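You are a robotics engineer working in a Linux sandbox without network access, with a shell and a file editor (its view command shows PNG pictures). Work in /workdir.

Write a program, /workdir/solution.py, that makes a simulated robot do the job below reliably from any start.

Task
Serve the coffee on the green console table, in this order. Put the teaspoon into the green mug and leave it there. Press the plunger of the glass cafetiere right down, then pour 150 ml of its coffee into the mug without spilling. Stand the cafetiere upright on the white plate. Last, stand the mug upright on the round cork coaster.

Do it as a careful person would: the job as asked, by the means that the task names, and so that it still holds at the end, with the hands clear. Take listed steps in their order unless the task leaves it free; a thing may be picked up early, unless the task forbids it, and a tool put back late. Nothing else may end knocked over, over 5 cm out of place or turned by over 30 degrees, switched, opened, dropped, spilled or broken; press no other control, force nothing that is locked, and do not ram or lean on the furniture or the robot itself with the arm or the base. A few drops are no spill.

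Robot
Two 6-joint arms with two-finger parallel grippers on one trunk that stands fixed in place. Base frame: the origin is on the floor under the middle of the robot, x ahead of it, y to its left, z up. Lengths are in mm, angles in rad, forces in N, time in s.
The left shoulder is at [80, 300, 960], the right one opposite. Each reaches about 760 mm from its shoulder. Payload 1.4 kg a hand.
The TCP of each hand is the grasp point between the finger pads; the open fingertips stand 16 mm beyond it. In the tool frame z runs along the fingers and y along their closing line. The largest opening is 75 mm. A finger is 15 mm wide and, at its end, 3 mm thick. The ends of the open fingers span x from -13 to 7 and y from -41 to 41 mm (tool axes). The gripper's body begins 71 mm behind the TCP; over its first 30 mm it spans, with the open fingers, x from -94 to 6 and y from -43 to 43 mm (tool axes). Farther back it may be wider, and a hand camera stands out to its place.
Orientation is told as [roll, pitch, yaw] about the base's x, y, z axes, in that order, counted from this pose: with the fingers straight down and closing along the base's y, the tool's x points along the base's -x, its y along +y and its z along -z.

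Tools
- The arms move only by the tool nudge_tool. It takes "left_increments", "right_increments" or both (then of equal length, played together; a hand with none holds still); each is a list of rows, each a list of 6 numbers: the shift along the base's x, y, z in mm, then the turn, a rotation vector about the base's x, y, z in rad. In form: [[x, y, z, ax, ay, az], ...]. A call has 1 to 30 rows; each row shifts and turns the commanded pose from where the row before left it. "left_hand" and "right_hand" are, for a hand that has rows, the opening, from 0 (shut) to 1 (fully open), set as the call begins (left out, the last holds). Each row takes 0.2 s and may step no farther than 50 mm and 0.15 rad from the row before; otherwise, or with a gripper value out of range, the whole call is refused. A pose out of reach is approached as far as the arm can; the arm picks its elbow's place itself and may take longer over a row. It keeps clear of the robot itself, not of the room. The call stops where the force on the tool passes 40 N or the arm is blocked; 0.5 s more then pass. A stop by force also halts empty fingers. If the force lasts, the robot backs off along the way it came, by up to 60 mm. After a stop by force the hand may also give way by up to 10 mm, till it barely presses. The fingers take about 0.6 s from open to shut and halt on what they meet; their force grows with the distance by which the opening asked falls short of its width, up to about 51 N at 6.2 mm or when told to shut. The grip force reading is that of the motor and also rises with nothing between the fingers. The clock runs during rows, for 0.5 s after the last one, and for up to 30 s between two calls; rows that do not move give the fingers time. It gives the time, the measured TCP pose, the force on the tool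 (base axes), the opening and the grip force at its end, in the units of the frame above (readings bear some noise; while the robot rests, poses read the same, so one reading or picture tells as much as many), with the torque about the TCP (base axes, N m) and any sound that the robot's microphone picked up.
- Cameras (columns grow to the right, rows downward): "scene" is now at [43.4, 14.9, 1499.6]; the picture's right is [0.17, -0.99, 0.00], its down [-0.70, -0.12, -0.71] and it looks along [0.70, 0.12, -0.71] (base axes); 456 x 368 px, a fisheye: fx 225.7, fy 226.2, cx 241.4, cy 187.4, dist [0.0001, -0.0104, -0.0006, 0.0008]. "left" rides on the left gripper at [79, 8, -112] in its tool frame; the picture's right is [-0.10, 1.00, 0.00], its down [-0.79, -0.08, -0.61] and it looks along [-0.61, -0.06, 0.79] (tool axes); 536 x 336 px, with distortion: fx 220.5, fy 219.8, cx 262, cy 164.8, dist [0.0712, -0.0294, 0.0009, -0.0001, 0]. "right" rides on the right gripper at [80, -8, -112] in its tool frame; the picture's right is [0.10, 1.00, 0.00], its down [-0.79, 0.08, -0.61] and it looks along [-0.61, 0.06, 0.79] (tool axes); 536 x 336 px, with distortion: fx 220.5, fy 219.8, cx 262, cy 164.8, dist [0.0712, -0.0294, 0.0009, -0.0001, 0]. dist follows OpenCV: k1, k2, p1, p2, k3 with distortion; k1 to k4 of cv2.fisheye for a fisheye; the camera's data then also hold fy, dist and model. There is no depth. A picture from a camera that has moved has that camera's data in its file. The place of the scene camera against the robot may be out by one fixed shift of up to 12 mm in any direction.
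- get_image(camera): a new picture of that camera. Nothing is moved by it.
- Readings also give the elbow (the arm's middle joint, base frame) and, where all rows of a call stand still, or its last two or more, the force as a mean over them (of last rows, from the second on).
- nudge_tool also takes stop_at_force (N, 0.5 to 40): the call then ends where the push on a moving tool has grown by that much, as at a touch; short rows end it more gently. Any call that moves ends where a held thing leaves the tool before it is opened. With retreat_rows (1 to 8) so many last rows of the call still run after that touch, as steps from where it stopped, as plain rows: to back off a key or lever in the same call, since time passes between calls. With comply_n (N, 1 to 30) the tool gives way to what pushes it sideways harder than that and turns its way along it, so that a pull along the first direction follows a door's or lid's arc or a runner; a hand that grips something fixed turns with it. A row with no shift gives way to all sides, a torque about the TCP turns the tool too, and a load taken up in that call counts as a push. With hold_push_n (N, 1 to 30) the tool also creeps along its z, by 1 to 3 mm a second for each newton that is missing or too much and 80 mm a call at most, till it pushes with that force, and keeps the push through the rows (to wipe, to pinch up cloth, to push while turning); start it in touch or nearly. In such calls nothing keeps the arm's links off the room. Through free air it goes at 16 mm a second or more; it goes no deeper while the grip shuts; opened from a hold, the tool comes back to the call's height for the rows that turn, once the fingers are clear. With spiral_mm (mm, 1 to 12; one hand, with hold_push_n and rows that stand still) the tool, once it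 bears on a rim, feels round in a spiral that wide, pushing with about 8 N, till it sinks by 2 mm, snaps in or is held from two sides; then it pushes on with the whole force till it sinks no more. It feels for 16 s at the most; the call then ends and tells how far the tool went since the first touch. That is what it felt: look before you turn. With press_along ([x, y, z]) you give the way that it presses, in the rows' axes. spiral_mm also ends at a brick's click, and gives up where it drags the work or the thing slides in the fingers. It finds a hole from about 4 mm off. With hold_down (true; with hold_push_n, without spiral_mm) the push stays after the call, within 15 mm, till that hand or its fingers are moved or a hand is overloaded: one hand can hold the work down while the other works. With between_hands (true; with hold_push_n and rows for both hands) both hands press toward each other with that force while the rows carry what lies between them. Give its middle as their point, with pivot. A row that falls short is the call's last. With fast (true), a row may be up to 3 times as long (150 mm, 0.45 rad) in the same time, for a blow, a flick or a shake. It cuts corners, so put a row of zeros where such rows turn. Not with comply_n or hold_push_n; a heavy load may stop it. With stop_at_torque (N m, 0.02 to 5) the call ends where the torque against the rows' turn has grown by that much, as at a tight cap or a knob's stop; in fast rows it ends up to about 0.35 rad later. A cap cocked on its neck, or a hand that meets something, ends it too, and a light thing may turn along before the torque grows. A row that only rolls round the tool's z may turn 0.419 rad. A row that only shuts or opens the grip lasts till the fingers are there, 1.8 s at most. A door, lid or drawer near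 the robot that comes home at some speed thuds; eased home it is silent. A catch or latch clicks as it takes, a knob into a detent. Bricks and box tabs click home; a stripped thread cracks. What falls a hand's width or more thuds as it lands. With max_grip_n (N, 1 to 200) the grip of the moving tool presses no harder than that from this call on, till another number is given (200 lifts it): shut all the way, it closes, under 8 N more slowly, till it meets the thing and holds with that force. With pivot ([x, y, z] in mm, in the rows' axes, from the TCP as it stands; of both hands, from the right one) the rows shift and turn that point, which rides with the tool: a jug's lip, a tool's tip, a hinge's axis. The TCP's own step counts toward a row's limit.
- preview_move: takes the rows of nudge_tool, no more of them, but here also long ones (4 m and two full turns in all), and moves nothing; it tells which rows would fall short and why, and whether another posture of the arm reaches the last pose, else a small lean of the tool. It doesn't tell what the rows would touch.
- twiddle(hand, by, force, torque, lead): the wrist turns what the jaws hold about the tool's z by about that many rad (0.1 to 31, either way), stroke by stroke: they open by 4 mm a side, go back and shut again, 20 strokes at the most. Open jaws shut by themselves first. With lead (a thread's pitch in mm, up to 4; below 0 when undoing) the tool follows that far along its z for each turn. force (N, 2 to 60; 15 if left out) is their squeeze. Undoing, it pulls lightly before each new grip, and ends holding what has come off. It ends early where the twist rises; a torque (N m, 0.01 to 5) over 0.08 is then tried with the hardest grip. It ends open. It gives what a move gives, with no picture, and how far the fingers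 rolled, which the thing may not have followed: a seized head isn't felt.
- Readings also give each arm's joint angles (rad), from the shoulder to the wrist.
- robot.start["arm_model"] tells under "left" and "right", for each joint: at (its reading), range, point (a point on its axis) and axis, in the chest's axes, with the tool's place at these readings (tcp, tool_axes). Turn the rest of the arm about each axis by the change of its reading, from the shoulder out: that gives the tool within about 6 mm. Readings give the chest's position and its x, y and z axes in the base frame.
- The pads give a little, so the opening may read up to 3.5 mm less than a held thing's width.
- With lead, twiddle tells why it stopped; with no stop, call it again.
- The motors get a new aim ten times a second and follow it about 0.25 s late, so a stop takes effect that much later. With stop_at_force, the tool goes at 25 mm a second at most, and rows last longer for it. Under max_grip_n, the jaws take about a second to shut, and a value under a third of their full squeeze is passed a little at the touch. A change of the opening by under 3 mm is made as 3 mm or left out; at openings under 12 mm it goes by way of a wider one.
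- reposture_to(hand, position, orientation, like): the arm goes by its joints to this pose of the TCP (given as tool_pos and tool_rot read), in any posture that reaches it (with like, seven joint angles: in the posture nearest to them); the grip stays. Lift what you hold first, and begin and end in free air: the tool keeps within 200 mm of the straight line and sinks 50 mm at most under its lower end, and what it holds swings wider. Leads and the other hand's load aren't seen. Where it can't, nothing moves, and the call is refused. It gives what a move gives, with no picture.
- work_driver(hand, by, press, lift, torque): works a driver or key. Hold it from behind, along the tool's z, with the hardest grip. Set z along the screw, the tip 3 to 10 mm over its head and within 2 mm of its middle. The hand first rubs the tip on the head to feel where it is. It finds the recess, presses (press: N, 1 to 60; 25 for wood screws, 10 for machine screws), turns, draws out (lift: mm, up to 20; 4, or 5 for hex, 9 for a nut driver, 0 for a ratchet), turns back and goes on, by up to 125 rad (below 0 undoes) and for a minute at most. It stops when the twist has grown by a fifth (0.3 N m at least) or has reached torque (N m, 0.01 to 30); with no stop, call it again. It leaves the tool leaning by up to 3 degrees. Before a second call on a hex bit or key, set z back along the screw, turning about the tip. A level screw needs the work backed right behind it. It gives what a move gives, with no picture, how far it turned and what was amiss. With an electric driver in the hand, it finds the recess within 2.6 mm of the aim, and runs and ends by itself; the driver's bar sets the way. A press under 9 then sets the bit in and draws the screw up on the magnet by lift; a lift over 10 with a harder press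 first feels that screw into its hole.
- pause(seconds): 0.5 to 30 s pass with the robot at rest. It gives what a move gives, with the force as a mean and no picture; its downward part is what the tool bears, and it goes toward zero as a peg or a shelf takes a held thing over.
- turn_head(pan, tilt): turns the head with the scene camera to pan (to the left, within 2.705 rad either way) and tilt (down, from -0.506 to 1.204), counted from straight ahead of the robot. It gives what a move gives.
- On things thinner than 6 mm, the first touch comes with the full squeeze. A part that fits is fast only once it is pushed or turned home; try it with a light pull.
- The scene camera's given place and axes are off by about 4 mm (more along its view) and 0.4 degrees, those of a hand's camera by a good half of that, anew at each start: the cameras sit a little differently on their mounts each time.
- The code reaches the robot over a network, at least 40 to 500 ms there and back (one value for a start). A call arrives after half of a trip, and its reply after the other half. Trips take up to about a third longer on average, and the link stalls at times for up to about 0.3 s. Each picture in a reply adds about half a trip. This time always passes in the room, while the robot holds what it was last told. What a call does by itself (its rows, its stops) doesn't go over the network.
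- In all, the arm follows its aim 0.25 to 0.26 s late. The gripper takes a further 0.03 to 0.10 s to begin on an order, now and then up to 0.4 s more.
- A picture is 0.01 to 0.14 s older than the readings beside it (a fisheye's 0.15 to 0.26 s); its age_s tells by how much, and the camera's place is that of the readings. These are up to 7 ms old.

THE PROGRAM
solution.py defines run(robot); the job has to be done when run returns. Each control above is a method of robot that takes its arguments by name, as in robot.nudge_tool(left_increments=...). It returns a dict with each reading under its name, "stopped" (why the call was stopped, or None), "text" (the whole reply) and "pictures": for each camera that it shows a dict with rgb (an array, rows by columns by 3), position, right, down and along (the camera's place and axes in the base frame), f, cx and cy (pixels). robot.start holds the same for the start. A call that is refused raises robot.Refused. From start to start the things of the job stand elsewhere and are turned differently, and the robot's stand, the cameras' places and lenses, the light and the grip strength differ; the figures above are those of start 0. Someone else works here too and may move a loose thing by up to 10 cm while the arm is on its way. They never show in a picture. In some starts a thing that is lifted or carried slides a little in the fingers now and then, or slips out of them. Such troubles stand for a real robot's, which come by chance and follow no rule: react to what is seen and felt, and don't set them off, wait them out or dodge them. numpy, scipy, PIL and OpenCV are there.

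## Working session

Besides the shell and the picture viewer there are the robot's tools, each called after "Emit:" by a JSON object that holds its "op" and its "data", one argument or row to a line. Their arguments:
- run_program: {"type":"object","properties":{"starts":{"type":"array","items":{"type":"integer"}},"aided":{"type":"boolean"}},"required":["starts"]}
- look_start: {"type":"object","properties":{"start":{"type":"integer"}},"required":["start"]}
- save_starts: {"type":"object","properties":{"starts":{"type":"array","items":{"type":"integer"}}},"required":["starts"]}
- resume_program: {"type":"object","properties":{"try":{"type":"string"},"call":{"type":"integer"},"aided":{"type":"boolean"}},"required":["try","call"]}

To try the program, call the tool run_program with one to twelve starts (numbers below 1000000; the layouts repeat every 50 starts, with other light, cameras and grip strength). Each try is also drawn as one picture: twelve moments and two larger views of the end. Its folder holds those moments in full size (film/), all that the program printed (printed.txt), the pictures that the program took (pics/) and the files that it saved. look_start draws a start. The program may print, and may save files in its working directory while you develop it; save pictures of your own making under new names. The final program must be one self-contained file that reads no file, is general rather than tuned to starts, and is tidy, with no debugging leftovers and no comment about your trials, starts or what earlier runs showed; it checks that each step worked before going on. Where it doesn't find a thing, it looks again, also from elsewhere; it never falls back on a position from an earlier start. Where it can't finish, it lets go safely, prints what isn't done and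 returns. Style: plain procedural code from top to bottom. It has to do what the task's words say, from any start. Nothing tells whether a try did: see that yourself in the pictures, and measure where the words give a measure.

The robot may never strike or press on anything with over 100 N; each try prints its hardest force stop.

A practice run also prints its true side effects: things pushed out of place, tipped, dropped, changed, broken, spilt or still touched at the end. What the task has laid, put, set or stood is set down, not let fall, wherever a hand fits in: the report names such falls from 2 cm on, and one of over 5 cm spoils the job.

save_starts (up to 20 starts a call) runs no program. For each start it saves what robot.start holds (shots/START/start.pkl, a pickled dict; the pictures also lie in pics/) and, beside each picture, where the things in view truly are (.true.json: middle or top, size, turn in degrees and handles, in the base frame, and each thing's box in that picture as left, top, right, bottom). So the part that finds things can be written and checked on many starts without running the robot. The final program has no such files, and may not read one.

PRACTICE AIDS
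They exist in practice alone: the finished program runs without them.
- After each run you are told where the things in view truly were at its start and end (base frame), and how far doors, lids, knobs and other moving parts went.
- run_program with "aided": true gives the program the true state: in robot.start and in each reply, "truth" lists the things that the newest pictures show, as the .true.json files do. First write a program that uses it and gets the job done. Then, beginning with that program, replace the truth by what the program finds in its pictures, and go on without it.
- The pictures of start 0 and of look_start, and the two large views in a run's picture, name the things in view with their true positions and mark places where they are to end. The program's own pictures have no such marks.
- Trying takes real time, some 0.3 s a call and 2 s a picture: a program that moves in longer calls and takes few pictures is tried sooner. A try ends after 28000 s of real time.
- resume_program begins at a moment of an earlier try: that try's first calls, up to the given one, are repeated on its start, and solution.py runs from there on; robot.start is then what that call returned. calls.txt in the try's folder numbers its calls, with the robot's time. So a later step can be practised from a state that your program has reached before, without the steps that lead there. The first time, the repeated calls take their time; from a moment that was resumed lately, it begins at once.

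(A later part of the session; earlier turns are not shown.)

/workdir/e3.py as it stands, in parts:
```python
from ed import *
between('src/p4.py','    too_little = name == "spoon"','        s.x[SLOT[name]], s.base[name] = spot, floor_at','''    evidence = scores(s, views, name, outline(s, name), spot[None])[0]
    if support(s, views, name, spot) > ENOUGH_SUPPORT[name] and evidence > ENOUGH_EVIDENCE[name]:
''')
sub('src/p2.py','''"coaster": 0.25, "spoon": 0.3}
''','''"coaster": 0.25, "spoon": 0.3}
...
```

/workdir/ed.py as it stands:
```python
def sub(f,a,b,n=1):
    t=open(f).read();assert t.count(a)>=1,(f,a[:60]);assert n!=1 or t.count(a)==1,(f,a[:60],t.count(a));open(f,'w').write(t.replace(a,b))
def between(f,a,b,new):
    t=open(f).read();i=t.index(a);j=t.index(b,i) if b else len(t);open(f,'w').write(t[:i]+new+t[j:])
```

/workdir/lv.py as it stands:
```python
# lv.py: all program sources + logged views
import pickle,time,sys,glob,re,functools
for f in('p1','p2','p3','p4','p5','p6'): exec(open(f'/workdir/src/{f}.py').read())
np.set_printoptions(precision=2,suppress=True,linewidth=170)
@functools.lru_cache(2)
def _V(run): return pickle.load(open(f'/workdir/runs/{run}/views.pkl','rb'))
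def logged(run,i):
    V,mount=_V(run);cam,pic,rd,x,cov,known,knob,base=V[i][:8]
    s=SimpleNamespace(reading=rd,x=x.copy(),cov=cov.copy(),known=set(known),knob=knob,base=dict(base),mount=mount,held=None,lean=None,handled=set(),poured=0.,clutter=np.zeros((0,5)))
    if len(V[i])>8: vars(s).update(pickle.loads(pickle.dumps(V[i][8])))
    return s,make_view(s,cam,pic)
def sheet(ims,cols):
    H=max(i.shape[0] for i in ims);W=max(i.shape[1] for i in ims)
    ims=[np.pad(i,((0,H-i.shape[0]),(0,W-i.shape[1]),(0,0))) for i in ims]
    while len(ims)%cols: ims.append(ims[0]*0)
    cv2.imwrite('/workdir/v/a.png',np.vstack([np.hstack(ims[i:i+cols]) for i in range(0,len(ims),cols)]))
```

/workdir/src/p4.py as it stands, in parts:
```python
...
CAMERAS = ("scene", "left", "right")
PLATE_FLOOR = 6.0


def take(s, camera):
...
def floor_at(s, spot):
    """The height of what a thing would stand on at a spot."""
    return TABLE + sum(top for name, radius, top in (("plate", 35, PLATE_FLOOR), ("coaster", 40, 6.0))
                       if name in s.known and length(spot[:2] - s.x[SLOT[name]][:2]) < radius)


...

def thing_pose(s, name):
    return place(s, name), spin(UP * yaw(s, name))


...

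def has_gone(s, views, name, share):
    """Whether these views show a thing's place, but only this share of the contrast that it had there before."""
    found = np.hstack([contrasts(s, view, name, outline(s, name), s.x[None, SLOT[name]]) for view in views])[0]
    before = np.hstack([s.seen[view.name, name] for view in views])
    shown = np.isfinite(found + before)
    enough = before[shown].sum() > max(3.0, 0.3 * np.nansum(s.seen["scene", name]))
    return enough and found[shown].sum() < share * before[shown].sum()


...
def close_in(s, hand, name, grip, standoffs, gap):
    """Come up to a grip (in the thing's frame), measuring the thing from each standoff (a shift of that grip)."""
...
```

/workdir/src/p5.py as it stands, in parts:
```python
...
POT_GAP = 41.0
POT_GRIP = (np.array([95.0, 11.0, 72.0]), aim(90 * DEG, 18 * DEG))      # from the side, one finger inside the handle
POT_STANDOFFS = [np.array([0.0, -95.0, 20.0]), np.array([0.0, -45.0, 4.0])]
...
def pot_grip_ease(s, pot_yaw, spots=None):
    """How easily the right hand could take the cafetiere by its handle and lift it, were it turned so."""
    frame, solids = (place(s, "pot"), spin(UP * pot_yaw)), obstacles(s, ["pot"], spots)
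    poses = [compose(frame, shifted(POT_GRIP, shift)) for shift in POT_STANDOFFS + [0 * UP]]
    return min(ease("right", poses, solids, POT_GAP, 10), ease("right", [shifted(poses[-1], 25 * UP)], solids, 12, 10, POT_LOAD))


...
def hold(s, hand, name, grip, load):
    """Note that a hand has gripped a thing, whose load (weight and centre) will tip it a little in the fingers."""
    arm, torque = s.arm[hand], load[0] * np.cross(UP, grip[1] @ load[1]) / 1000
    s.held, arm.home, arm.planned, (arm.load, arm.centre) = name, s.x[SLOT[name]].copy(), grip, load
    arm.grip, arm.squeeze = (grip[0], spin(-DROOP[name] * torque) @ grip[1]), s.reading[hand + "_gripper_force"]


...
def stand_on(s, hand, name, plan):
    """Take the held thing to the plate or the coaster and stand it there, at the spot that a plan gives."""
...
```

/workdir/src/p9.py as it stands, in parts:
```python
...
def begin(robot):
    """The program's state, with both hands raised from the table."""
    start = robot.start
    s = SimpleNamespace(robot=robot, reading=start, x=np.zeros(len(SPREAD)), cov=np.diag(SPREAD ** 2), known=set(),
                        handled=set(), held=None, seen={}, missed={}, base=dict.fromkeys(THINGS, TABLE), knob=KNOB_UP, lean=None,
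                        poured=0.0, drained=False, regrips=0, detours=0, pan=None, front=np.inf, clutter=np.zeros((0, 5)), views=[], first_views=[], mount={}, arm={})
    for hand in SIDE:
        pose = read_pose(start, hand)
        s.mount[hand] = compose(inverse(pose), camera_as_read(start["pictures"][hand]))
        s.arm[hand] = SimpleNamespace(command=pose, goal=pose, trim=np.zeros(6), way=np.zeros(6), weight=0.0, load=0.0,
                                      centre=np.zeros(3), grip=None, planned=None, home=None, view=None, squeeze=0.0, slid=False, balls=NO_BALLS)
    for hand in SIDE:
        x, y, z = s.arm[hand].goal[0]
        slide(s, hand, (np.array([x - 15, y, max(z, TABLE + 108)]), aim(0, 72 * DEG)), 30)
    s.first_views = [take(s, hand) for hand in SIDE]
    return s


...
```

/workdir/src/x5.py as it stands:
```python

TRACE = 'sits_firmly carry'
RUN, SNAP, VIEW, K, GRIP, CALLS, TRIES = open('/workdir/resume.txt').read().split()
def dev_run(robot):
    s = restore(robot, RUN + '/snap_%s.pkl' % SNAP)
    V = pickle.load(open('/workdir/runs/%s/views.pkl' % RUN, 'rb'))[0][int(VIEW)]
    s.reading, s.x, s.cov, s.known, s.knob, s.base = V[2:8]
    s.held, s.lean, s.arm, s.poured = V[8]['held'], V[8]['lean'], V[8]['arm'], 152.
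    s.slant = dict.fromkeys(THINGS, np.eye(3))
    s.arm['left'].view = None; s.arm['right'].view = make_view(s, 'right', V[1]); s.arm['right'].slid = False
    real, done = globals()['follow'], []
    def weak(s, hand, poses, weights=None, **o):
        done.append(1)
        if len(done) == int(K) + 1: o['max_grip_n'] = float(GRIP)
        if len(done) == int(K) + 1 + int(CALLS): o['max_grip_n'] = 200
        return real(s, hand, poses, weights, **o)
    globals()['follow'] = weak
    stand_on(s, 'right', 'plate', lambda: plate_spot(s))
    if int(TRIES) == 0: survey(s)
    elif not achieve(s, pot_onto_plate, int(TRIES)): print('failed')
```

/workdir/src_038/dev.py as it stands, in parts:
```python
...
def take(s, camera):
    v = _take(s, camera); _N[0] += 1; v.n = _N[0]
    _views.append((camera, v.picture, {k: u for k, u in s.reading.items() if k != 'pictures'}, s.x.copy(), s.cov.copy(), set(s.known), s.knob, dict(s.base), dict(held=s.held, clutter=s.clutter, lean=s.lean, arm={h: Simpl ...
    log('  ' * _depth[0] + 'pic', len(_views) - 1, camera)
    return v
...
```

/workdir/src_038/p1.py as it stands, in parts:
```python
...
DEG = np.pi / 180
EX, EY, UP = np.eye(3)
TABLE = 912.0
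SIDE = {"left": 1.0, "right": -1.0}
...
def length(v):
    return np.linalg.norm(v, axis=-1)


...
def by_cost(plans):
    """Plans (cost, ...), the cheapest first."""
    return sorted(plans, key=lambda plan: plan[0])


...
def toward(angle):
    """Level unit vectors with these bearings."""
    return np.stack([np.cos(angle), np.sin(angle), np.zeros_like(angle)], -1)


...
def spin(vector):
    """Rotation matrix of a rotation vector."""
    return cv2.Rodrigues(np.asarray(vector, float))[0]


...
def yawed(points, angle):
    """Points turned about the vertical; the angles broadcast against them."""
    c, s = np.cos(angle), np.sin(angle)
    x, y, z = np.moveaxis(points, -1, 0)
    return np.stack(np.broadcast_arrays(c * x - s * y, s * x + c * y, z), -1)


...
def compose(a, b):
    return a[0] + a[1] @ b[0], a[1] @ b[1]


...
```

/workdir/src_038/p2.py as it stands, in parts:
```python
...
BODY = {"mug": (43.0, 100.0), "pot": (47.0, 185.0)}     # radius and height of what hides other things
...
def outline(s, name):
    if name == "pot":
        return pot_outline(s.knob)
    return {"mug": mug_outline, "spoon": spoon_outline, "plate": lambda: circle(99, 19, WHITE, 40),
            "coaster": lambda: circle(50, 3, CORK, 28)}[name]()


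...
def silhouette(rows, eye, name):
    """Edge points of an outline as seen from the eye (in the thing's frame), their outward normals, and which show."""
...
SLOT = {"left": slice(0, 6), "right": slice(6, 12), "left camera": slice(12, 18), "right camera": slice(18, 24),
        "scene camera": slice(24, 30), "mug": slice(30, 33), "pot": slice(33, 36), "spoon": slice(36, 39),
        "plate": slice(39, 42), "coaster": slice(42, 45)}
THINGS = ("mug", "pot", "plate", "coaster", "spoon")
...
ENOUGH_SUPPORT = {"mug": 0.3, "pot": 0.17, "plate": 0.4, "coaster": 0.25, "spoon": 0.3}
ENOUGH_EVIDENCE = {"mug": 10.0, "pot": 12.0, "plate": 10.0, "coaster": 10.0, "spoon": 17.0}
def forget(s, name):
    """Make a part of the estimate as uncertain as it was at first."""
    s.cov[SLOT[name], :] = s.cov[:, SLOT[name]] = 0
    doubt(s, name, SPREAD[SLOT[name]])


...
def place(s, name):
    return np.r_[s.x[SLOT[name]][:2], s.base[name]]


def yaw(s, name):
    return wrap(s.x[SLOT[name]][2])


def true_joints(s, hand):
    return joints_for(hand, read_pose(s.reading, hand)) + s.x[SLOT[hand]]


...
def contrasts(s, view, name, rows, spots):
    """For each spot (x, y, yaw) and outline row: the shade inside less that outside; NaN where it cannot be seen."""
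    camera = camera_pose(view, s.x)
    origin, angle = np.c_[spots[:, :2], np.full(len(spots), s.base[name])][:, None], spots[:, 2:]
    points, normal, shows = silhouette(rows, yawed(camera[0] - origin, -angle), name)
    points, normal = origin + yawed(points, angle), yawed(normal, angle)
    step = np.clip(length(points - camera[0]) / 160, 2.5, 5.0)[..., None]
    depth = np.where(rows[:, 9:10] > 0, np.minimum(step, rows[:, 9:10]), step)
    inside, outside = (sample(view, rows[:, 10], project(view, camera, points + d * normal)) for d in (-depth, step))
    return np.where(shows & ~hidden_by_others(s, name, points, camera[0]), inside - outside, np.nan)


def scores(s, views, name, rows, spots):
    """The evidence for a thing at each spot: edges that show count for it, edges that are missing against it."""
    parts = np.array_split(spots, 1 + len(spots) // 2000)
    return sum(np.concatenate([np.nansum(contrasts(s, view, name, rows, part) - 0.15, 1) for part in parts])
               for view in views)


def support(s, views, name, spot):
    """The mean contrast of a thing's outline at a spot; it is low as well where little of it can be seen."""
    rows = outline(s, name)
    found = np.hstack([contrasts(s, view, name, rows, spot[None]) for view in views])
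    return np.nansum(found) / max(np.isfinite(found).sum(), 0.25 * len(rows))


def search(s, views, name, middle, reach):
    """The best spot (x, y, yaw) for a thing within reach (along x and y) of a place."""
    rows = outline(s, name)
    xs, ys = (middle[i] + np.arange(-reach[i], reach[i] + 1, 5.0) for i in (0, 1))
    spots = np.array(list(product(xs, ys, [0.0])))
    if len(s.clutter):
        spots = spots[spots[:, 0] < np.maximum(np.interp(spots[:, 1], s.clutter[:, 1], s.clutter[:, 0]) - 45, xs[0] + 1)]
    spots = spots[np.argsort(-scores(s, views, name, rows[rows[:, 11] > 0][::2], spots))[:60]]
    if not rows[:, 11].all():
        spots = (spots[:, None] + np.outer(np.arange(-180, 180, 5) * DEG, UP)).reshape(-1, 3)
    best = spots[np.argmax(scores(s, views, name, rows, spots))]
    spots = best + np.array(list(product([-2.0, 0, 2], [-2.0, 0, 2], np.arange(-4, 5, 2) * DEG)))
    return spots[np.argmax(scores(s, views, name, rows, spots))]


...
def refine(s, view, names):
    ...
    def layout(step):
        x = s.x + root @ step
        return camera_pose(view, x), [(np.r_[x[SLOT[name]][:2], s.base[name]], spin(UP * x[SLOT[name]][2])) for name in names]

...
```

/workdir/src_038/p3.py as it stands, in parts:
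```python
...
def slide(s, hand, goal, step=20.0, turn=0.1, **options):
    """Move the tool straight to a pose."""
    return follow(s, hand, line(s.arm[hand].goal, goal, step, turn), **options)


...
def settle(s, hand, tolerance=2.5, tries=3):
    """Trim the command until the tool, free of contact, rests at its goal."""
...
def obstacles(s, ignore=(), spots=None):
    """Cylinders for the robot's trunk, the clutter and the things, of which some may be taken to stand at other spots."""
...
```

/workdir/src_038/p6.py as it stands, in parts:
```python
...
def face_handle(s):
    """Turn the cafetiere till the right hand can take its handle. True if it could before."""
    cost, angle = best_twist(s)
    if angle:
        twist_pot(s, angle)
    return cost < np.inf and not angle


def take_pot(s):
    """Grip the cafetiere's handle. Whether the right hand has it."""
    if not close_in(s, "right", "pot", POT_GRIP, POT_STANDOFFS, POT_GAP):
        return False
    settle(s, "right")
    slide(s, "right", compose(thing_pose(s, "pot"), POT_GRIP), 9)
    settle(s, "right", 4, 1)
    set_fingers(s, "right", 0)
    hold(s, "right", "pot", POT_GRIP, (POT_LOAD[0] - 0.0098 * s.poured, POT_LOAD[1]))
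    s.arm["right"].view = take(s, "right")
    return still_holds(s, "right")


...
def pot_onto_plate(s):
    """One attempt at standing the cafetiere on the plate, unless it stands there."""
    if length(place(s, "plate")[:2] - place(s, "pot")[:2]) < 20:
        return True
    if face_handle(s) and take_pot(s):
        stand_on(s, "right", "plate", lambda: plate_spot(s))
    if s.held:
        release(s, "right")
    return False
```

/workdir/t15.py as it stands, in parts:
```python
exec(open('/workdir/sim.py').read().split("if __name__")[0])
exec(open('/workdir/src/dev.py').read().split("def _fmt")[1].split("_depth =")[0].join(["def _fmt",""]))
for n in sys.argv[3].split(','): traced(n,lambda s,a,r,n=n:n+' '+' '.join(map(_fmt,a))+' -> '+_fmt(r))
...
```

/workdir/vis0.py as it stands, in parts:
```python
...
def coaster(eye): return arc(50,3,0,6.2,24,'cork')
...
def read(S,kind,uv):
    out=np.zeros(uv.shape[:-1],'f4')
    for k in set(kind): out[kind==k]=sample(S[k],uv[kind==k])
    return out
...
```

```bash
cd /workdir && W=190 ./lg.sh 042_start137 | head -50; grep -n "slid" src/p5.py src/p9.py | cut -c1-150
```

```text
 301.3 stand_on right plate _
 301.3 carry right [476.4 -263.8 -0.7] 42.00
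 302.3  r 1 <[508 -172 1026] h30 p18 r2> err [2.2 -1.9 0.5] [0.1 0 -0.3] lag 66 F [4.1,1.1,-4.9] gap 11.5 51.9 w7.7 
 302.3 sits_firmly right
 302.3 pic 0 right
 302.3 LIKE 0.91 [2 0]
 302.3 -> sits_firmly True
 303.6  r 3 <[523 -197 1026] h38 p18 r2> err [-1 -2.1 -1.6] [0.2 0.5 -0.2] lag 53 F [-9.4,1.9,-9.4] gap 11.5 51.8 w7.7 
 303.6 sits_firmly right
 303.6 pic 1 right
 303.6 LIKE 0.85 [0 0]
 303.6 -> sits_firmly True
 305.4  r 3 <[537 -220 1026] h46 p18 r2> err [-1.4 -1 0.8] [0.9 1.2 0.2] lag 41 F [-7.1,1.2,-6.9] gap 22.1 6.8 w7.7 
 305.4 -> carry False
 305.4 release right
 305.4 let_go right 41.00 [10.3 -0 -96.5]
 306.5  r 1 <[537 -220 1026] h46 p18 r2> err [-1 -2.9 -10.9] [-1.6 1.1 -0.4] lag 0 F [0.4,0.0,-0.9] gap 11.5 51.6 w0.0 stopped in row 1 (right hand): the held thing left the tool; the comman
 308.3 -> set_fingers 40.70
 310.3  r 7 <[471 -290 1039] h46 p20 r2> err [0.5 0.9 -1.1] [0.2 0.4 -0.2] lag 4 F [3.8,-1.1,0.5] gap 40.7 0.1 w0.0 
 310.3 travel left <[310 410 1100] h-25 p38 r0> gap=0
 314.5  l 17 <[310 410 1100] h-25 p38 r-0> err [-1.9 -1.1 -0.4] [0.1 0.4 -0.1] lag 2 F [1.8,-0.8,-0.7] gap 0.0 35.7 w0.0 
 314.5 travel right <[310 -410 1100] h25 p38 r-0> gap=0
 317.6  r 12 <[310 -410 1100] h25 p38 r0> err [0.1 -0.8 2.4] [-0.1 0 -0.2] lag 3 F [1.0,-0.1,-0.8] gap 0.0 34.8 w0.0 
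 317.6 pic 2 scene
 317.6 pic 3 left
 317.6 pic 4 right
 317.6 travel left <[320 270 1170] h-12 p40 r0>
 326.9  l 13 <[320 270 1170] h-12 p40 r-0> err [-1.3 0.3 1.3] [0.1 -0.2 0.1] lag 6 F [0.9,3.2,1.0] gap 0.0 35.7 w0.0 
 326.9 travel right <[320 -270 1170] h12 p40 r-0>
 330.2  r 13 <[320 -270 1170] h12 p40 r0> err [-0.3 -0.3 1.4] [0.1 -0.6 -0.1] lag 5 F [-0.9,-3.1,-4.5] gap 0.0 34.8 w0.0 
 331.5 pic 5 scene
 331.5 pic 6 left
 331.5 pic 7 right
 331.5 travel left <[310 410 1100] h-25 p38 r0> gap=0
 340.7  l 13 <[310 410 1100] h-25 p38 r-0> err [-2.8 -0.5 -1.8] [-0.3 0.5 0.3] lag 3 F [0.6,-3.1,-0.4] gap 0.0 35.7 w0.0 
 340.7 travel right <[310 -410 1100] h25 p38 r-0> gap=0
 344.1  r 13 <[310 -410 1100] h25 p38 r0> err [-0.6 0.6 -1.8] [0.4 0.2 -0.3] lag 3 F [0.2,2.0,-0.1] gap 0.0 34.5 w0.0 
 345.5 pic 8 scene
 345.5 pic 9 left
 345.5 pic 10 right
 345.5 AT coaster [599 356.1 2.3] mug [426.8 136.8 116.5] plate [483.3 -269.7 -2.1] knob 209.0 lean -111 ml 152
 345.5 SNAP 1 calls 25
 345.5 AT coaster [599 356.1 2.3] mug [426.8 136.8 116.5] plate [483.3 -269.7 -2.1] knob 209.0 lean -111 ml 152
src/p5.py:42:    slide(s, hand, knob_pose(s, height, heading, pitch), 15)
src/p5.py:135:        slide(s, hand, knob_pose(s, KNOB_DOWN - 6, first + stroke, pitch), turn=0.07)
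src/p5.py:174:def mug_slid(s, hand):
src/p5.py:175:    """See by the hand's camera how the mug hangs in the fingers, and allow for that at its foot. Gives how far it slid."""
src/p5.py:204:    unmoved = mug_slid(s, hand) < 8 and finger_gap(s, hand) > 4 if s.held == "mug" else pot_unmoved(s, hand)
src/p5.py:206:    s.arm[hand].slid = 0 < s.regrips < 6
src/p5.py:207:    return not s.arm[hand].slid
src/p5.py:221:    arm.slid = not holds_tight(s, hand)
src/p5.py:222:    return not (stopped or arm.slid) and pose_error(s, hand) < 45
src/p5.py:280:        mug_slid(s, hand)
src/p5.py:296:        if name == "pot" and arm.slid:      # it has sunk till its foot touched something, and is not to be dragged
src/p5.py:352:    slide(s, "left", compose(frame, shifted(grip, -25 * grip[1][:, 2])), 15)
src/p5.py:354:    slide(s, "left", compose(frame, grip), 9)
src/p9.py:15:                                      centre=np.zeros(3), grip=None, planned=None, home=None, view=None, squeeze=0.0, slid=False, balls=N
src/p9.py:18:        slide(s, hand, (np.array([x - 15, y, max(z, TABLE + 108)]), aim(0, 72 * DEG)), 30)
```

View /workdir/runs/042_start137/film.png

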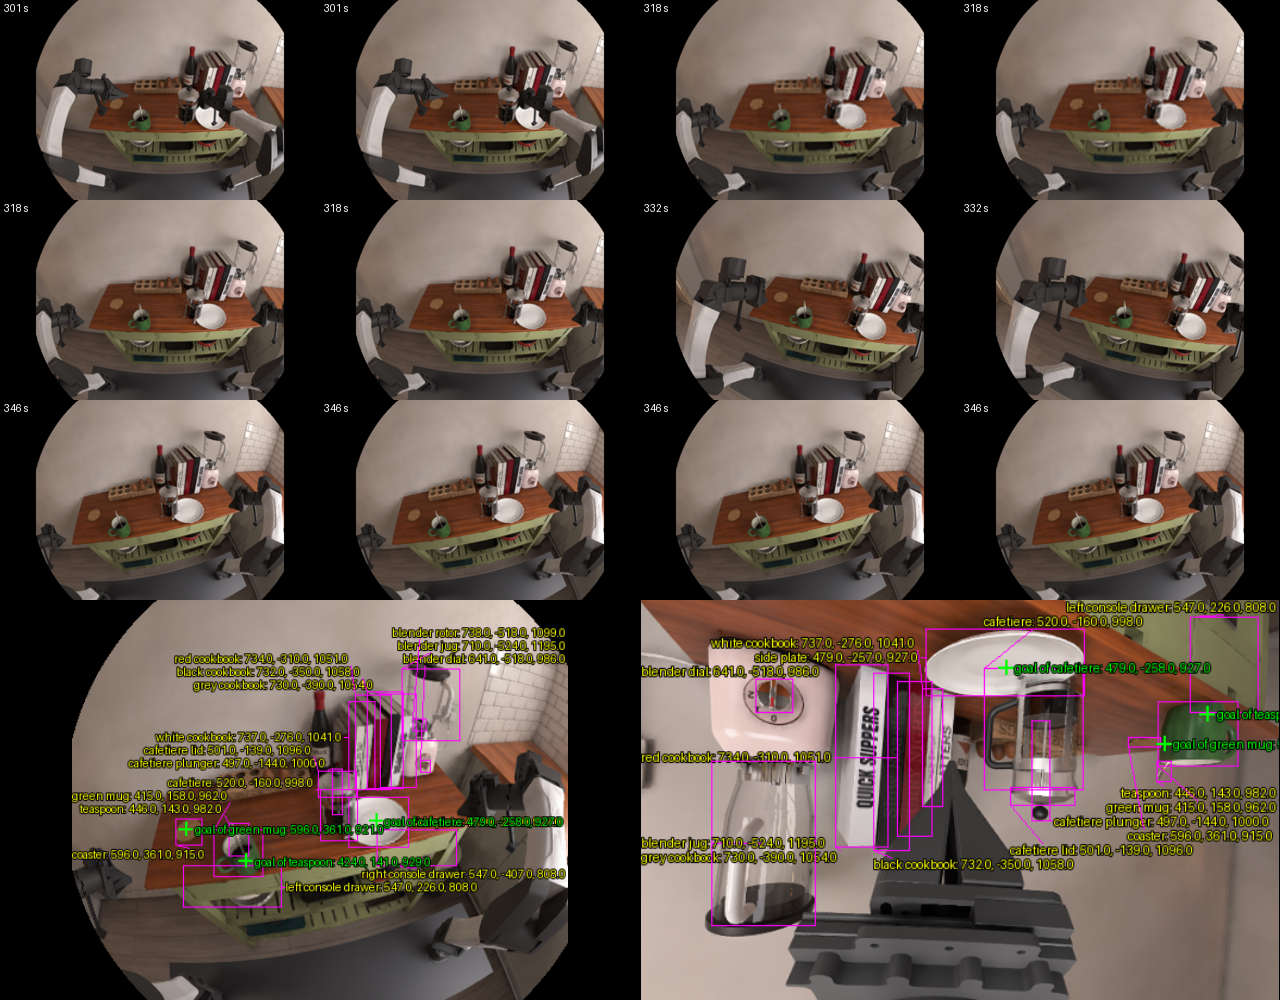

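```bash
cd /workdir && export OMP_NUM_THREADS=1 && grep -A1 "locate" runs/042_start137/log.txt | cut -c1-200 | head -30; cat > t40.py <<'EOF'
exec(open('lv.py').read())
run=sys.argv[1]
for i in map(int,sys.argv[2:]):
    s,_=logged(run,i+2); 
    V=[logged(run,j)[1] for j in (i,i+1,i+2)]
    s.x=logged(run,min(i+3,len(_V(run)[0])-1))[0].x; s.known.discard('pot'); 
    for base in (TABLE,TABLE+6,TABLE+42):
        s.base['pot']=base
        sp=search(s,V,'pot',(540,0),(220,540))
        print(i,base,sp/[1,1,DEG],scores(s,V,'pot',outline(s,'pot'),sp[None]),support(s,V,'pot',sp),[round(support(s,[v],'pot',sp),2) for v in V])
    print(logged(run,i)[0].base)
EOF
python t40.py 042_start137 2 5 8
```

```text
 317.6 locate _ plate
 317.6 refine scene coa [0.1 0.  0. ]/0.62 mug [0.5 0.  0.2]/0.49 pla [-1.4  1.3 -0. ]/0.52 
--
 317.6 locate _ pot
 317.6 refine scene coa [0.1 0.  0. ]/0.62 mug [0.4 0.  0.2]/0.49 pla [-0.8  0.5 -0. ]/0.52 
--
 331.5 locate _ pot
 331.5 refine scene coa [-0.   0.1  0. ]/0.63 mug [ 0.2 -0.   0.2]/0.51 pla [-0.1  0.3 -0. ]/0.52 
--
 345.5 locate _ pot
 345.5 refine scene coa [ 0.1 -0.   0. ]/0.56 mug [ 0.1 -0.2  0.2]/0.55 pla [-0.1  0.1 -0. ]/0.49 
2 912.0 [ 500. -145.  -33.] [31.41] 0.29023872103009907 [np.float64(0.27), np.float64(0.31), np.float64(0.29)]
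2 918.0 [ 497. -150.  -35.] [13.91] 0.2143985253793222 [np.float64(0.23), np.float64(0.17), np.float64(0.23)]
2 954.0 [ 335. -495.  125.] [4.16] 0.19081231659533932 [np.float64(0.24), np.float32(0.0), np.float64(0.12)]
{'mug': 912.0, 'pot': np.float64(957.3628894772911), 'plate': 912.0, 'coaster': 912.0, 'spoon': 912.0}
5 912.0 [ 495. -148.  -37.] [26.34] 0.2791254380170037 [np.float64(0.14), np.float64(0.33), np.float64(0.34)]
5 918.0 [ 493. -148.  -37.] [19.91] 0.24619868181753848 [np.float64(0.2), np.float64(0.27), np.float64(0.26)]
5 954.0 [ 330. -538.  107.] [3.44] 0.16875055 [np.float32(0.17), np.float32(0.0), np.float32(0.0)]
{'mug': 912.0, 'pot': np.float64(957.3628894772911), 'plate': 912.0, 'coaster': 912.0, 'spoon': 912.0}
8 912.0 [ 500. -147.  -32.] [29.41] 0.2789822963246128 [np.float64(0.27), np.float64(0.3), np.float64(0.27)]
8 918.0 [ 343. -542.  118.] [2.8] 0.18883830971188015 [np.float64(0.26), np.float32(0.0), np.float32(0.01)]
8 954.0 [ 330. -475.  -95.] [3.01] 0.22850235 [np.float32(0.09), np.float32(0.0), np.float32(0.14)]
{'mug': 912.0, 'pot': np.float64(957.3628894772911), 'plate': 912.0, 'coaster': 912.0, 'spoon': 912.0}
```

```bash
cd /workdir && echo "038_start137 6 82 3 1 1 0" > resume.txt
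```

```text
(no output)
```

Emit:
{"op": "resume_program", "data": {
  "try": "038_start137",
  "call": 182
}}

```text
start 137: the program ran to its end; ended at 342 s after 27 calls; force stops 0; side effects: none; picture: runs/043_start137/film.png
truly, at the start (base frame, mm): teaspoon middle [435.0, 230.0, 919.0], turned 68.0 degrees; green mug middle [562.0, 143.0, 962.0], turned 125.0 degrees; cafetiere plunger middle [520.0, 0.0, 1115.0], slid to 0.2 (shut 0.0, open 118.0); cafetiere middle [520.0, -28.0, 996.0], turned -90.0 degrees; side plate middle [482.0, -262.0, 922.0], turned -99.0 degrees; coaster middle [596.0, 361.0, 915.0], turned 156.0 degrees; left console drawer middle [547.0, 226.0, 808.0], slid to 0.0 (shut 0.0, open 270.0); fork middle [598.0, 227.0, 798.0], turned -180.0 degrees; middle console drawer middle [547.0, -90.0, 808.0], slid to 0.0 (shut 0.0, open 270.0); right console drawer middle [547.0, -407.0, 808.0], slid to 0.0 (shut 0.0, open 270.0); cafetiere lid middle [520.0, 0.0, 1094.0], turned -90.0 degrees; colander middle [590.0, 245.0, 604.0], turned -145.0 degrees; mixing bowl middle [590.0, 245.0, 578.0], turned -180.0 degrees; blender dial middle [641.0, -518.0, 986.0], turned to 0.0 degrees (shut 0.0, open 90.0)
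truly, at the end (base frame, mm): teaspoon middle [446.0, 143.0, 982.0], turned -159.0 degrees; green mug middle [415.0, 158.0, 962.0], turned 117.0 degrees; cafetiere plunger middle [485.0, -219.0, 1009.0], slid to 118.0 (shut 0.0, open 118.0); cafetiere middle [496.0, -244.0, 1003.0], turned -65.0 degrees; side plate middle [478.0, -264.0, 922.0], turned -104.0 degrees; coaster middle [596.0, 361.0, 915.0], turned 156.0 degrees; cafetiere lid middle [491.0, -232.0, 1104.0], turned -65.0 degrees; blender dial middle [641.0, -518.0, 986.0], turned to 0.0 degrees (shut 0.0, open 90.0); right console drawer middle [547.0, -407.0, 808.0], slid to 0.0 (shut 0.0, open 270.0); left console drawer middle [547.0, 226.0, 808.0], slid to 0.0 (shut 0.0, open 270.0); grey cookbook middle [730.0, -390.0, 1054.0], turned -180.0 degrees; black cookbook middle [732.0, -350.0, 1058.0], turned -180.0 degrees; red cookbook middle [734.0, -310.0, 1051.0], turned -180.0 degrees; blender jug middle [710.0, -524.0, 1195.0], turned -168.0 degrees; blender rotor middle [738.0, -518.0, 1099.0], turned to -0.0 degrees (shut 0.0, open 360.0); white cookbook middle [737.0, -276.0, 1041.0], turned -180.0 degrees
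truly, parts that move: cafetiere plunger slides from 0 (shut) to 118 (open) mm: 0.2 at the start, 0.2 to 118 on the way, 118 at the end; left console drawer slides from 0 (shut) to 270 (open) mm: 0 at the start, 0 to 0 on the way, 0 at the end; middle console drawer slides from 0 (shut) to 270 (open) mm: 0 at the start, 0 to 0 on the way, 0 at the end; right console drawer slides from 0 (shut) to 270 (open) mm: 0 at the start, 0 to 0 on the way, 0 at the end; blender dial turns from 0 (shut) to 90 (open) degrees: 0 at the start, 0 to 0 on the way, 0 at the end; blender rotor turns from 0 (shut) to 360 (open) degrees: -0 at the start, -0 to -0 on the way, -0 at the end
```

```bash
cd /workdir && echo "038_start137 6 82 4 1 1 0" > resume.txt
```

```text
(no output)
```

Emit:
{"op": "resume_program", "data": {
  "try": "038_start137",
  "call": 182
}}

```text
start 137: the program ran to its end; ended at 344 s after 29 calls; force stops 0; side effects: none; picture: runs/044_start137/film.png
truly, at the start (base frame, mm): teaspoon middle [435.0, 230.0, 919.0], turned 68.0 degrees; green mug middle [562.0, 143.0, 962.0], turned 125.0 degrees; cafetiere plunger middle [520.0, 0.0, 1115.0], slid to 0.2 (shut 0.0, open 118.0); cafetiere middle [520.0, -28.0, 996.0], turned -90.0 degrees; side plate middle [482.0, -262.0, 922.0], turned -99.0 degrees; coaster middle [596.0, 361.0, 915.0], turned 156.0 degrees; left console drawer middle [547.0, 226.0, 808.0], slid to 0.0 (shut 0.0, open 270.0); fork middle [598.0, 227.0, 798.0], turned -180.0 degrees; middle console drawer middle [547.0, -90.0, 808.0], slid to 0.0 (shut 0.0, open 270.0); right console drawer middle [547.0, -407.0, 808.0], slid to 0.0 (shut 0.0, open 270.0); cafetiere lid middle [520.0, 0.0, 1094.0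], turned -90.0 degrees; colander middle [590.0, 245.0, 604.0], turned -145.0 degrees; mixing bowl middle [590.0, 245.0, 578.0], turned -180.0 degrees; blender dial middle [641.0, -518.0, 986.0], turned to 0.0 degrees (shut 0.0, open 90.0)
truly, at the end (base frame, mm): teaspoon middle [446.0, 143.0, 982.0], turned -159.0 degrees; green mug middle [415.0, 158.0, 962.0], turned 117.0 degrees; cafetiere plunger middle [492.0, -244.0, 1004.0], slid to 118.0 (shut 0.0, open 118.0); cafetiere middle [517.0, -255.0, 1002.0], turned -23.0 degrees; side plate middle [485.0, -260.0, 922.0], turned -94.0 degrees; coaster middle [596.0, 361.0, 915.0], turned 156.0 degrees; cafetiere lid middle [492.0, -244.0, 1100.0], turned -23.0 degrees; blender dial middle [641.0, -518.0, 986.0], turned to 0.0 degrees (shut 0.0, open 90.0); right console drawer middle [547.0, -407.0, 808.0], slid to 0.0 (shut 0.0, open 270.0); left console drawer middle [547.0, 226.0, 808.0], slid to 0.0 (shut 0.0, open 270.0); grey cookbook middle [730.0, -390.0, 1054.0], turned -180.0 degrees; black cookbook middle [732.0, -350.0, 1058.0], turned -180.0 degrees; red cookbook middle [734.0, -310.0, 1051.0], turned -180.0 degrees; blender jug middle [710.0, -524.0, 1195.0], turned -168.0 degrees; blender rotor middle [738.0, -518.0, 1099.0], turned to -0.0 degrees (shut 0.0, open 360.0); white cookbook middle [737.0, -276.0, 1041.0], turned -180.0 degrees
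truly, parts that move: cafetiere plunger slides from 0 (shut) to 118 (open) mm: 0.2 at the start, 0.2 to 118 on the way, 118 at the end; left console drawer slides from 0 (shut) to 270 (open) mm: 0 at the start, 0 to 0 on the way, 0 at the end; middle console drawer slides from 0 (shut) to 270 (open) mm: 0 at the start, 0 to 0 on the way, 0 at the end; right console drawer slides from 0 (shut) to 270 (open) mm: 0 at the start, 0 to 0 on the way, 0 at the end; blender dial turns from 0 (shut) to 90 (open) degrees: 0 at the start, 0 to 0 on the way, 0 at the end; blender rotor turns from 0 (shut) to 360 (open) degrees: -0 at the start, -0 to -0 on the way, -0 at the end
```

```bash
cd /workdir && export OMP_NUM_THREADS=1 OPENBLAS_NUM_THREADS=1 && cat > e.py <<'EOF'
from ed import *
sub('src/p1.py', 'EX, EY, UP = np.eye(3)\n', 'EX, EY, UP = LEVEL = np.eye(3)\n')
sub('src/p2.py', '''    points, normal, shows = silhouette(rows, yawed(camera[0] - origin, -angle), name)
    points, normal = origin + yawed(points, angle), yawed(normal, angle)
''', '''    points, normal, shows = silhouette(rows, yawed((camera[0] - origin) @ s.slant[name], -angle), name)
    points, normal = origin + yawed(points, angle) @ s.slant[name].T, yawed(normal, angle) @ s.slant[name].T
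''')
sub('src/p2.py', '''def true_joints(s, hand):''', '''def pose_at(s, name, spot):
    """A thing's frame at a spot (x, y, yaw), at the height and slant that it has."""
    return np.r_[spot[:2], s.base[name]], s.slant[name] @ spin(UP * spot[2])


def thing_pose(s, name):
    return pose_at(s, name, s.x[SLOT[name]])


def true_joints(s, hand):''')
sub('src/p2.py', '''[(np.r_[x[SLOT[name]][:2], s.base[name]], spin(UP * x[SLOT[name]][2])) for name in names]''', '''[pose_at(s, name, x[SLOT[name]]) for name in names]''')
between('src/p4.py', 'def thing_pose', 'def has_gone', '''def stances(s, name):
    """(middle, reach, height, slant): where and how a thing may stand. The cafetiere may have slid onto the plate's rim."""
    yield (540, 0), (220, 540), TABLE, LEVEL
    if STANDS_ON.get(name) in s.known:
        under = place(s, STANDS_ON[name])
        yield under, (40, 40), floor_at(s, under), LEVEL
        if name == "pot" and s.poured:
            for way, (out, height, lean) in product(toward(np.arange(8) * np.pi / 4), ((65, 13, -8), (120, 4, 5), (120, 11, 12))):
                yield under + out * way, (45, 45), TABLE + height, spin(lean * DEG * np.cross(UP, way))


def locate(s, views, name):
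    """Search the whole table for a thing. A coaster that shows nowhere clearly may be under the mug, where it was."""
    s.known.discard(name)
    covered = name == "coaster" and "mug" in s.known and length((place(s, "mug") - place(s, name))[:2]) < 60
    rows, finds = outline(s, name), []
    for middle, reach, s.base[name], s.slant[name] in stances(s, name):
        spot = search(s, views, name, middle, reach)
        evidence = scores(s, views, name, rows, spot[None])[0] * (1.0 if s.slant[name] is LEVEL else 0.8)
        finds.append((-evidence, spot, s.base[name], s.slant[name]))
    cost, spot, s.base[name], s.slant[name] = by_cost(finds)[0]
    if support(s, views, name, spot) > ENOUGH_SUPPORT[name] and -cost > ENOUGH_EVIDENCE[name]:
        if name in BODY and s.slant[name] is LEVEL:
            s.base[name] = floor_at(s, spot)
        s.x[SLOT[name]] = spot
        forget(s, name)
    elif not covered:
        return
    s.known.add(name)


''')
sub('src/p4.py', 'PLATE_FLOOR = 6.0\n', 'PLATE_FLOOR = 6.0\nSTANDS_ON = {"pot": "plate", "mug": "coaster"}\n')
sub('src/p9.py', 'base=dict.fromkeys(THINGS, TABLE),', 'base=dict.fromkeys(THINGS, TABLE), slant=dict.fromkeys(THINGS, LEVEL),')
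sub('lv.py', 'handled=set(),', 'handled=set(),slant=dict.fromkeys(THINGS,LEVEL),')
sub('src/dev.py', 'dict(held=s.held,', 'dict(held=s.held, slant=dict(s.slant),')
EOF
PYTHONPATH=/workdir python e.py; cat > t41.py <<'EOF'
exec(open('lv.py').read())
def go(run,i):
    V=[logged(run,j)[1] for j in (i,i+1,i+2)]
    s=logged(run,min(i+3,len(_V(run)[0])-1))[0]; s.known.discard('pot'); s.poured=150; t=time.time(); out=[]
    for middle,reach,s.base['pot'],s.slant['pot'] in stances(s,'pot'):
        sp=search(s,V,'pot',middle,reach); out.append((-scores(s,V,'pot',outline(s,'pot'),sp[None])[0],sp/[1,1,DEG],s.base['pot'],s.slant['pot'][:2,2]/DEG,support(s,V,'pot',sp)))
    f=lambda o:'%.0f %s z%.0f %s s%.2f'%(-o[0],o[1].round(),o[2],o[3].round(),o[4])
    print(run,i,'%.0fs'%(time.time()-t),'| tab',f(out[0]),'| pl',f(out[1]),'| rim',' ; '.join(map(f,by_cost(out[2:])[:2])))
def first_survey_after_pour(run):
    V=_V(run)[0]; last=max(j for j,v in enumerate(V) if v[8]['held']=='pot')
    return next(j for j in range(last+1,len(V)) if V[j][0]=='scene')
for run in sys.argv[1:]: go(run,first_survey_after_pour(run))
EOF
python t41.py 042_start137 043_start137 044_start137 038_start137 038_start130 038_start131 038_start132 038_start134 038_start135 038_start136 038_start139 038_start142
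```

```text
Still running in the background as job /tmp/bash_jobs.1000/907d09dff56b (pid 29655).
```

```bash
cat /tmp/bash_jobs.1000/907d09dff56b/stdout /tmp/bash_jobs.1000/907d09dff56b/stderr; top -bn1 | head -12
```

```text
top - 13:24:08 up 11:33,  0 users,  load average: 1.00, 0.90, 0.54
Tasks: 83 total, 2 running, 81 sleep, 0 d-sleep, 0 stopped, 0 zombie
%Cpu(s): 50.0 us,  2.5 sy,  0.0 ni, 47.5 id,  0.0 wa,  0.0 hi,  0.0 si,  0.0 st 
MiB Mem :   3984.7 total,   2958.7 free,    534.7 used,    726.2 buff/cache     
MiB Swap:      0.0 total,      0.0 free,      0.0 used.   3450.0 avail Mem 

  PID USER      PR  NI    VIRT    RES    SHR S  %CPU  %MEM     TIME+ COMMAND
29660 agent     20   0  567856 258028  50872 R 100.0   6.3   9:50.47 python3.13
    1 root      10 -10   67740  14604   9888 S   0.0   0.4   3:23.23 process_a+
    2 root      20   0       0      0      0 S   0.0   0.0   0:00.01 kthreadd
    3 root      20   0       0      0      0 S   0.0   0.0   0:00.00 pool_work+
    4 root       0 -20       0      0      0 I   0.0   0.0   0:00.00 kworker/R+
```

```bash
cat /tmp/bash_jobs.1000/907d09dff56b/stdout /tmp/bash_jobs.1000/907d09dff56b/stderr
```

```text
042_start137 2 53s | tab 31 [ 500. -145.  -33.] z912 [0. 0.] s0.29 | pl -15 [ 464. -252.  -25.] z918 [0. 0.] s0.09 | rim 20 [ 499. -157.  -37.] z916 [0. 5.] s0.25 ; 4 [ 502. -182.   28.] z923 [ 0. 12.] s0.17
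043_start137 3 51s | tab 17 [ 483. -220.  -67.] z912 [0. 0.] s0.22 | pl 11 [ 501. -248.  -20.] z918 [0. 0.] s0.20 | rim 42 [ 475. -216.  -68.] z925 [ 6. -6.] s0.35 ; 24 [ 493. -210.  -72.] z925 [-0. -8.] s0.26
044_start137 4 55s | tab 65 [ 492. -248.  -23.] z912 [0. 0.] s0.45 | pl 65 [ 492. -249.  -23.] z918 [0. 0.] s0.46 | rim 32 [ 492. -242.  -22.] z925 [-0. -8.] s0.31 ; 29 [ 483. -246.  -22.] z925 [ 6. -6.] s0.29
038_start137 87 58s | tab 9 [502. -47.  30.] z912 [0. 0.] s0.19 | pl 1 [438. -51. -73.] z918 [0. 0.] s0.15 | rim 19 [ 493.  -54. -113.] z916 [5. 0.] s0.22 ; 14 [ 478.  -51. -103.] z916 [4. 4.] s0.20
038_start130 74 54s | tab 56 [ 550. -258.  -32.] z912 [0. 0.] s0.43 | pl 63 [ 548. -260.  -32.] z918 [0. 0.] s0.46 | rim 29 [ 537. -254.  -32.] z925 [ 6. -6.] s0.29 ; 28 [ 527. -270.  -25.] z925 [ 8. -0.] s0.28
038_start131 73 54s | tab 44 [ 563. -273.  -27.] z912 [0. 0.] s0.37 | pl 49 [ 562. -272.  -29.] z918 [0. 0.] s0.39 | rim 19 [ 539. -269.  -35.] z925 [ 8. -0.] s0.25 ; 16 [ 584. -266.   -7.] z925 [-8.  0.] s0.23
038_start132 82 50s | tab 46 [ 550. -360.  -48.] z912 [0. 0.] s0.36 | pl 56 [ 548. -360.  -50.] z918 [0. 0.] s0.42 | rim 19 [ 535. -358.  -52.] z925 [ 8. -0.] s0.24 ; 18 [ 552. -362.   43.] z925 [-6.  6.] s0.22
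038_start134 78 51s | tab 54 [ 543. -267.  -30.] z912 [0. 0.] s0.41 | pl 60 [ 543. -266.  -30.] z918 [0. 0.] s0.44 | rim 30 [ 523. -274.  -25.] z925 [ 8. -0.] s0.30 ; 23 [ 534. -261.  -30.] z925 [ 6. -6.] s0.27
038_start135 97 52s | tab 54 [ 487. -288.  -30.] z912 [0. 0.] s0.40 | pl 69 [ 486. -286.  -32.] z918 [0. 0.] s0.49 | rim 33 [ 467. -296.  -25.] z925 [ 8. -0.] s0.31 ; 30 [ 478. -282.  -30.] z925 [ 6. -6.] s0.29
038_start136 77 39s | tab 51 [ 490. -323.  -47.] z912 [0. 0.] s0.41 | pl 62 [ 486. -321.  -50.] z918 [0. 0.] s0.46 | rim 23 [ 492. -327.  -50.] z925 [-6.  6.] s0.27 ; 21 [ 477. -312.  -50.] z925 [ 6. -6.] s0.26
038_start139 84 34s | tab 49 [ 482. -313.  -40.] z912 [0. 0.] s0.39 | pl 52 [ 480. -315.  -40.] z918 [0. 0.] s0.40 | rim 22 [ 485. -319.  -41.] z925 [-6.  6.] s0.26 ; 22 [ 459. -320.  -35.] z925 [ 8. -0.] s0.25
038_start142 90 49s | tab 64 [ 472. -292.  -30.] z912 [0. 0.] s0.45 | pl 78 [ 471. -291.  -32.] z918 [0. 0.] s0.51 | rim 32 [ 451. -299.  -27.] z925 [ 8. -0.] s0.30 ; 31 [ 463. -287.  -30.] z925 [ 6. -6.] s0.29
```

```bash
cd /workdir && export OMP_NUM_THREADS=1 OPENBLAS_NUM_THREADS=1 && cat > e.py <<'EOF'
from ed import *
between('src/p4.py', 'def stances', 'def has_gone', '''def level_stances(s, name):
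    """(middle, reach, height, slant) of where and how a thing may stand: on the table, or on its plate or coaster."""
    under = [place(s, STANDS_ON[name])] if STANDS_ON.get(name) in s.known else []
    return [((540, 0), (220, 540), TABLE, LEVEL)] + [(middle, (40, 40), floor_at(s, middle), LEVEL) for middle in under]


def leaning_stances(s):
    """The same for the cafetiere, should it have slid onto the plate's rim."""
    return [(place(s, "plate") + out * way, (45, 45), TABLE + height, spin(lean * DEG * np.cross(UP, way)))
            for out, height, lean in ((65, 13, -8), (120, 4, 5), (120, 11, 12)) for way in toward(np.arange(8) * np.pi / 4)]


def best_stance(s, views, name, stances):
    """(evidence, spot, height, slant) of the stance in which a thing shows best."""
    finds = []
    for middle, reach, s.base[name], s.slant[name] in stances:
        spot = search(s, views, name, middle, reach)
        finds.append((scores(s, views, name, outline(s, name), spot[None])[0], spot, s.base[name], s.slant[name]))
    return max(finds, key=lambda find: find[0])


def locate(s, views, name):
    """Search the whole table for a thing. A coaster that shows nowhere clearly may be under the mug, where it was."""
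    s.known.discard(name)
    covered = name == "coaster" and "mug" in s.known and length((place(s, "mug") - place(s, name))[:2]) < 60
    find = best_stance(s, views, name, level_stances(s, name))
    if name == "pot" and s.poured and "plate" in s.known and find[0] < 30:
        leaning = best_stance(s, views, name, leaning_stances(s))
        find = leaning if leaning[0] > 1.2 * find[0] else find
    evidence, spot, s.base[name], s.slant[name] = find
    if support(s, views, name, spot) > ENOUGH_SUPPORT[name] and evidence > ENOUGH_EVIDENCE[name]:
        if name in BODY and s.slant[name] is LEVEL:
            s.base[name] = floor_at(s, spot)
        s.x[SLOT[name]] = spot
        forget(s, name)
    elif not covered:
        return
    s.known.add(name)


''')
sub('src/p2.py', "spots))[:60]]", "spots))[:min(60, 10 + len(spots) // 25)]]")
sub('src/p5.py', '''    frame, solids = (place(s, "pot"), spin(UP * pot_yaw)), obstacles(s, ["pot"], spots)
''', '''    frame, on_plate = (place(s, "pot"), spin(UP * pot_yaw)), length((place(s, "pot") - place(s, "plate"))[:2]) < 150
    solids = obstacles(s, ["pot", "plate"] if on_plate else ["pot"], spots)
''')
sub('src/p5.py', '''    s.held, arm.home, arm.planned, (arm.load, arm.centre) = name, s.x[SLOT[name]].copy(), grip, load
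''', '''    s.held, s.slant[name], arm.home, arm.planned, (arm.load, arm.centre) = name, LEVEL, s.x[SLOT[name]].copy(), grip, load
''')
sub('src/p6.py', '''    """Grip the cafetiere's handle. Whether the right hand has it."""
    if not close_in(s, "right", "pot", POT_GRIP, POT_STANDOFFS, POT_GAP):
        return False
    settle(s, "right")
    slide(s, "right", compose(thing_pose(s, "pot"), POT_GRIP), 9)
''', '''    """Grip the cafetiere's handle; if it leans, the hand does not. Whether the right hand has it."""
    grip = POT_GRIP[0], thing_pose(s, "pot")[1].T @ spin(UP * yaw(s, "pot")) @ POT_GRIP[1]
    if not close_in(s, "right", "pot", grip, POT_STANDOFFS, POT_GAP):
        return False
    settle(s, "right")
    slide(s, "right", compose(thing_pose(s, "pot"), grip), 9)
''')
sub('src/p6.py', '''    if face_handle(s) and take_pot(s):
        stand_on(s, "right", "plate"''', '''    if (pot_grip_ease(s, yaw(s, "pot")) > 0.3 or face_handle(s)) and take_pot(s):
        stand_on(s, "right", "plate"''')
sub('src/x5.py', "dict.fromkeys(THINGS, np.eye(3))", "dict.fromkeys(THINGS, LEVEL)")
sub('src/x5.py', "'sits_firmly carry'", "'sits_firmly carry best_stance'")
EOF
PYTHONPATH=/workdir python e.py; ./build.sh src/x5.py; echo "038_start137 6 82 2 1 1 4" > resume.txt
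```

```text
2022 solution.py
```

Emit:
{"op": "resume_program", "data": {
  "try": "038_start137",
  "call": 182
}}

```text
start 137: the program ran to its end; ended at 367 s after 41 calls; force stops 0; side effects: spare plate was pushed out of place; picture: runs/045_start137/film.png
truly, at the start (base frame, mm): teaspoon middle [435.0, 230.0, 919.0], turned 68.0 degrees; green mug middle [562.0, 143.0, 962.0], turned 125.0 degrees; cafetiere plunger middle [520.0, 0.0, 1115.0], slid to 0.2 (shut 0.0, open 118.0); cafetiere middle [520.0, -28.0, 996.0], turned -90.0 degrees; side plate middle [482.0, -262.0, 922.0], turned -99.0 degrees; coaster middle [596.0, 361.0, 915.0], turned 156.0 degrees; left console drawer middle [547.0, 226.0, 808.0], slid to 0.0 (shut 0.0, open 270.0); fork middle [598.0, 227.0, 798.0], turned -180.0 degrees; middle console drawer middle [547.0, -90.0, 808.0], slid to 0.0 (shut 0.0, open 270.0); right console drawer middle [547.0, -407.0, 808.0], slid to 0.0 (shut 0.0, open 270.0); cafetiere lid middle [520.0, 0.0, 1094.0], turned -90.0 degrees; colander middle [590.0, 245.0, 604.0], turned -145.0 degrees; mixing bowl middle [590.0, 245.0, 578.0], turned -180.0 degrees; blender dial middle [641.0, -518.0, 986.0], turned to 0.0 degrees (shut 0.0, open 90.0)
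truly, at the end (base frame, mm): teaspoon middle [446.0, 143.0, 982.0], turned -159.0 degrees; green mug middle [415.0, 158.0, 962.0], turned 117.0 degrees; cafetiere plunger middle [483.0, -155.0, 1003.0], slid to 118.0 (shut 0.0, open 118.0); cafetiere middle [496.0, -180.0, 1005.0], turned -62.0 degrees; side plate middle [479.0, -250.0, 932.0], turned -110.0 degrees; coaster middle [596.0, 361.0, 915.0], turned 156.0 degrees; cafetiere lid middle [477.0, -144.0, 1098.0], turned -62.0 degrees; blender dial middle [641.0, -518.0, 986.0], turned to 0.0 degrees (shut 0.0, open 90.0); right console drawer middle [547.0, -407.0, 808.0], slid to 0.0 (shut 0.0, open 270.0); left console drawer middle [547.0, 226.0, 808.0], slid to 0.0 (shut 0.0, open 270.0); grey cookbook middle [730.0, -390.0, 1054.0], turned -180.0 degrees; black cookbook middle [732.0, -350.0, 1058.0], turned -180.0 degrees; blender jug middle [710.0, -524.0, 1195.0], turned -168.0 degrees; red cookbook middle [734.0, -310.0, 1051.0], turned -180.0 degrees; blender rotor middle [738.0, -518.0, 1099.0], turned to -0.0 degrees (shut 0.0, open 360.0); white cookbook middle [737.0, -276.0, 1041.0], turned -180.0 degrees
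truly, parts that move: cafetiere plunger slides from 0 (shut) to 118 (open) mm: 0.2 at the start, 0.2 to 118 on the way, 118 at the end; left console drawer slides from 0 (shut) to 270 (open) mm: 0 at the start, 0 to 0 on the way, 0 at the end; middle console drawer slides from 0 (shut) to 270 (open) mm: 0 at the start, 0 to 0 on the way, 0 at the end; right console drawer slides from 0 (shut) to 270 (open) mm: 0 at the start, 0 to 0 on the way, 0 at the end; blender dial turns from 0 (shut) to 90 (open) degrees: 0 at the start, 0 to 0 on the way, 0 at the end; blender rotor turns from 0 (shut) to 360 (open) degrees: -0 at the start, -0 to -0 on the way, -0 at the end
failed
```

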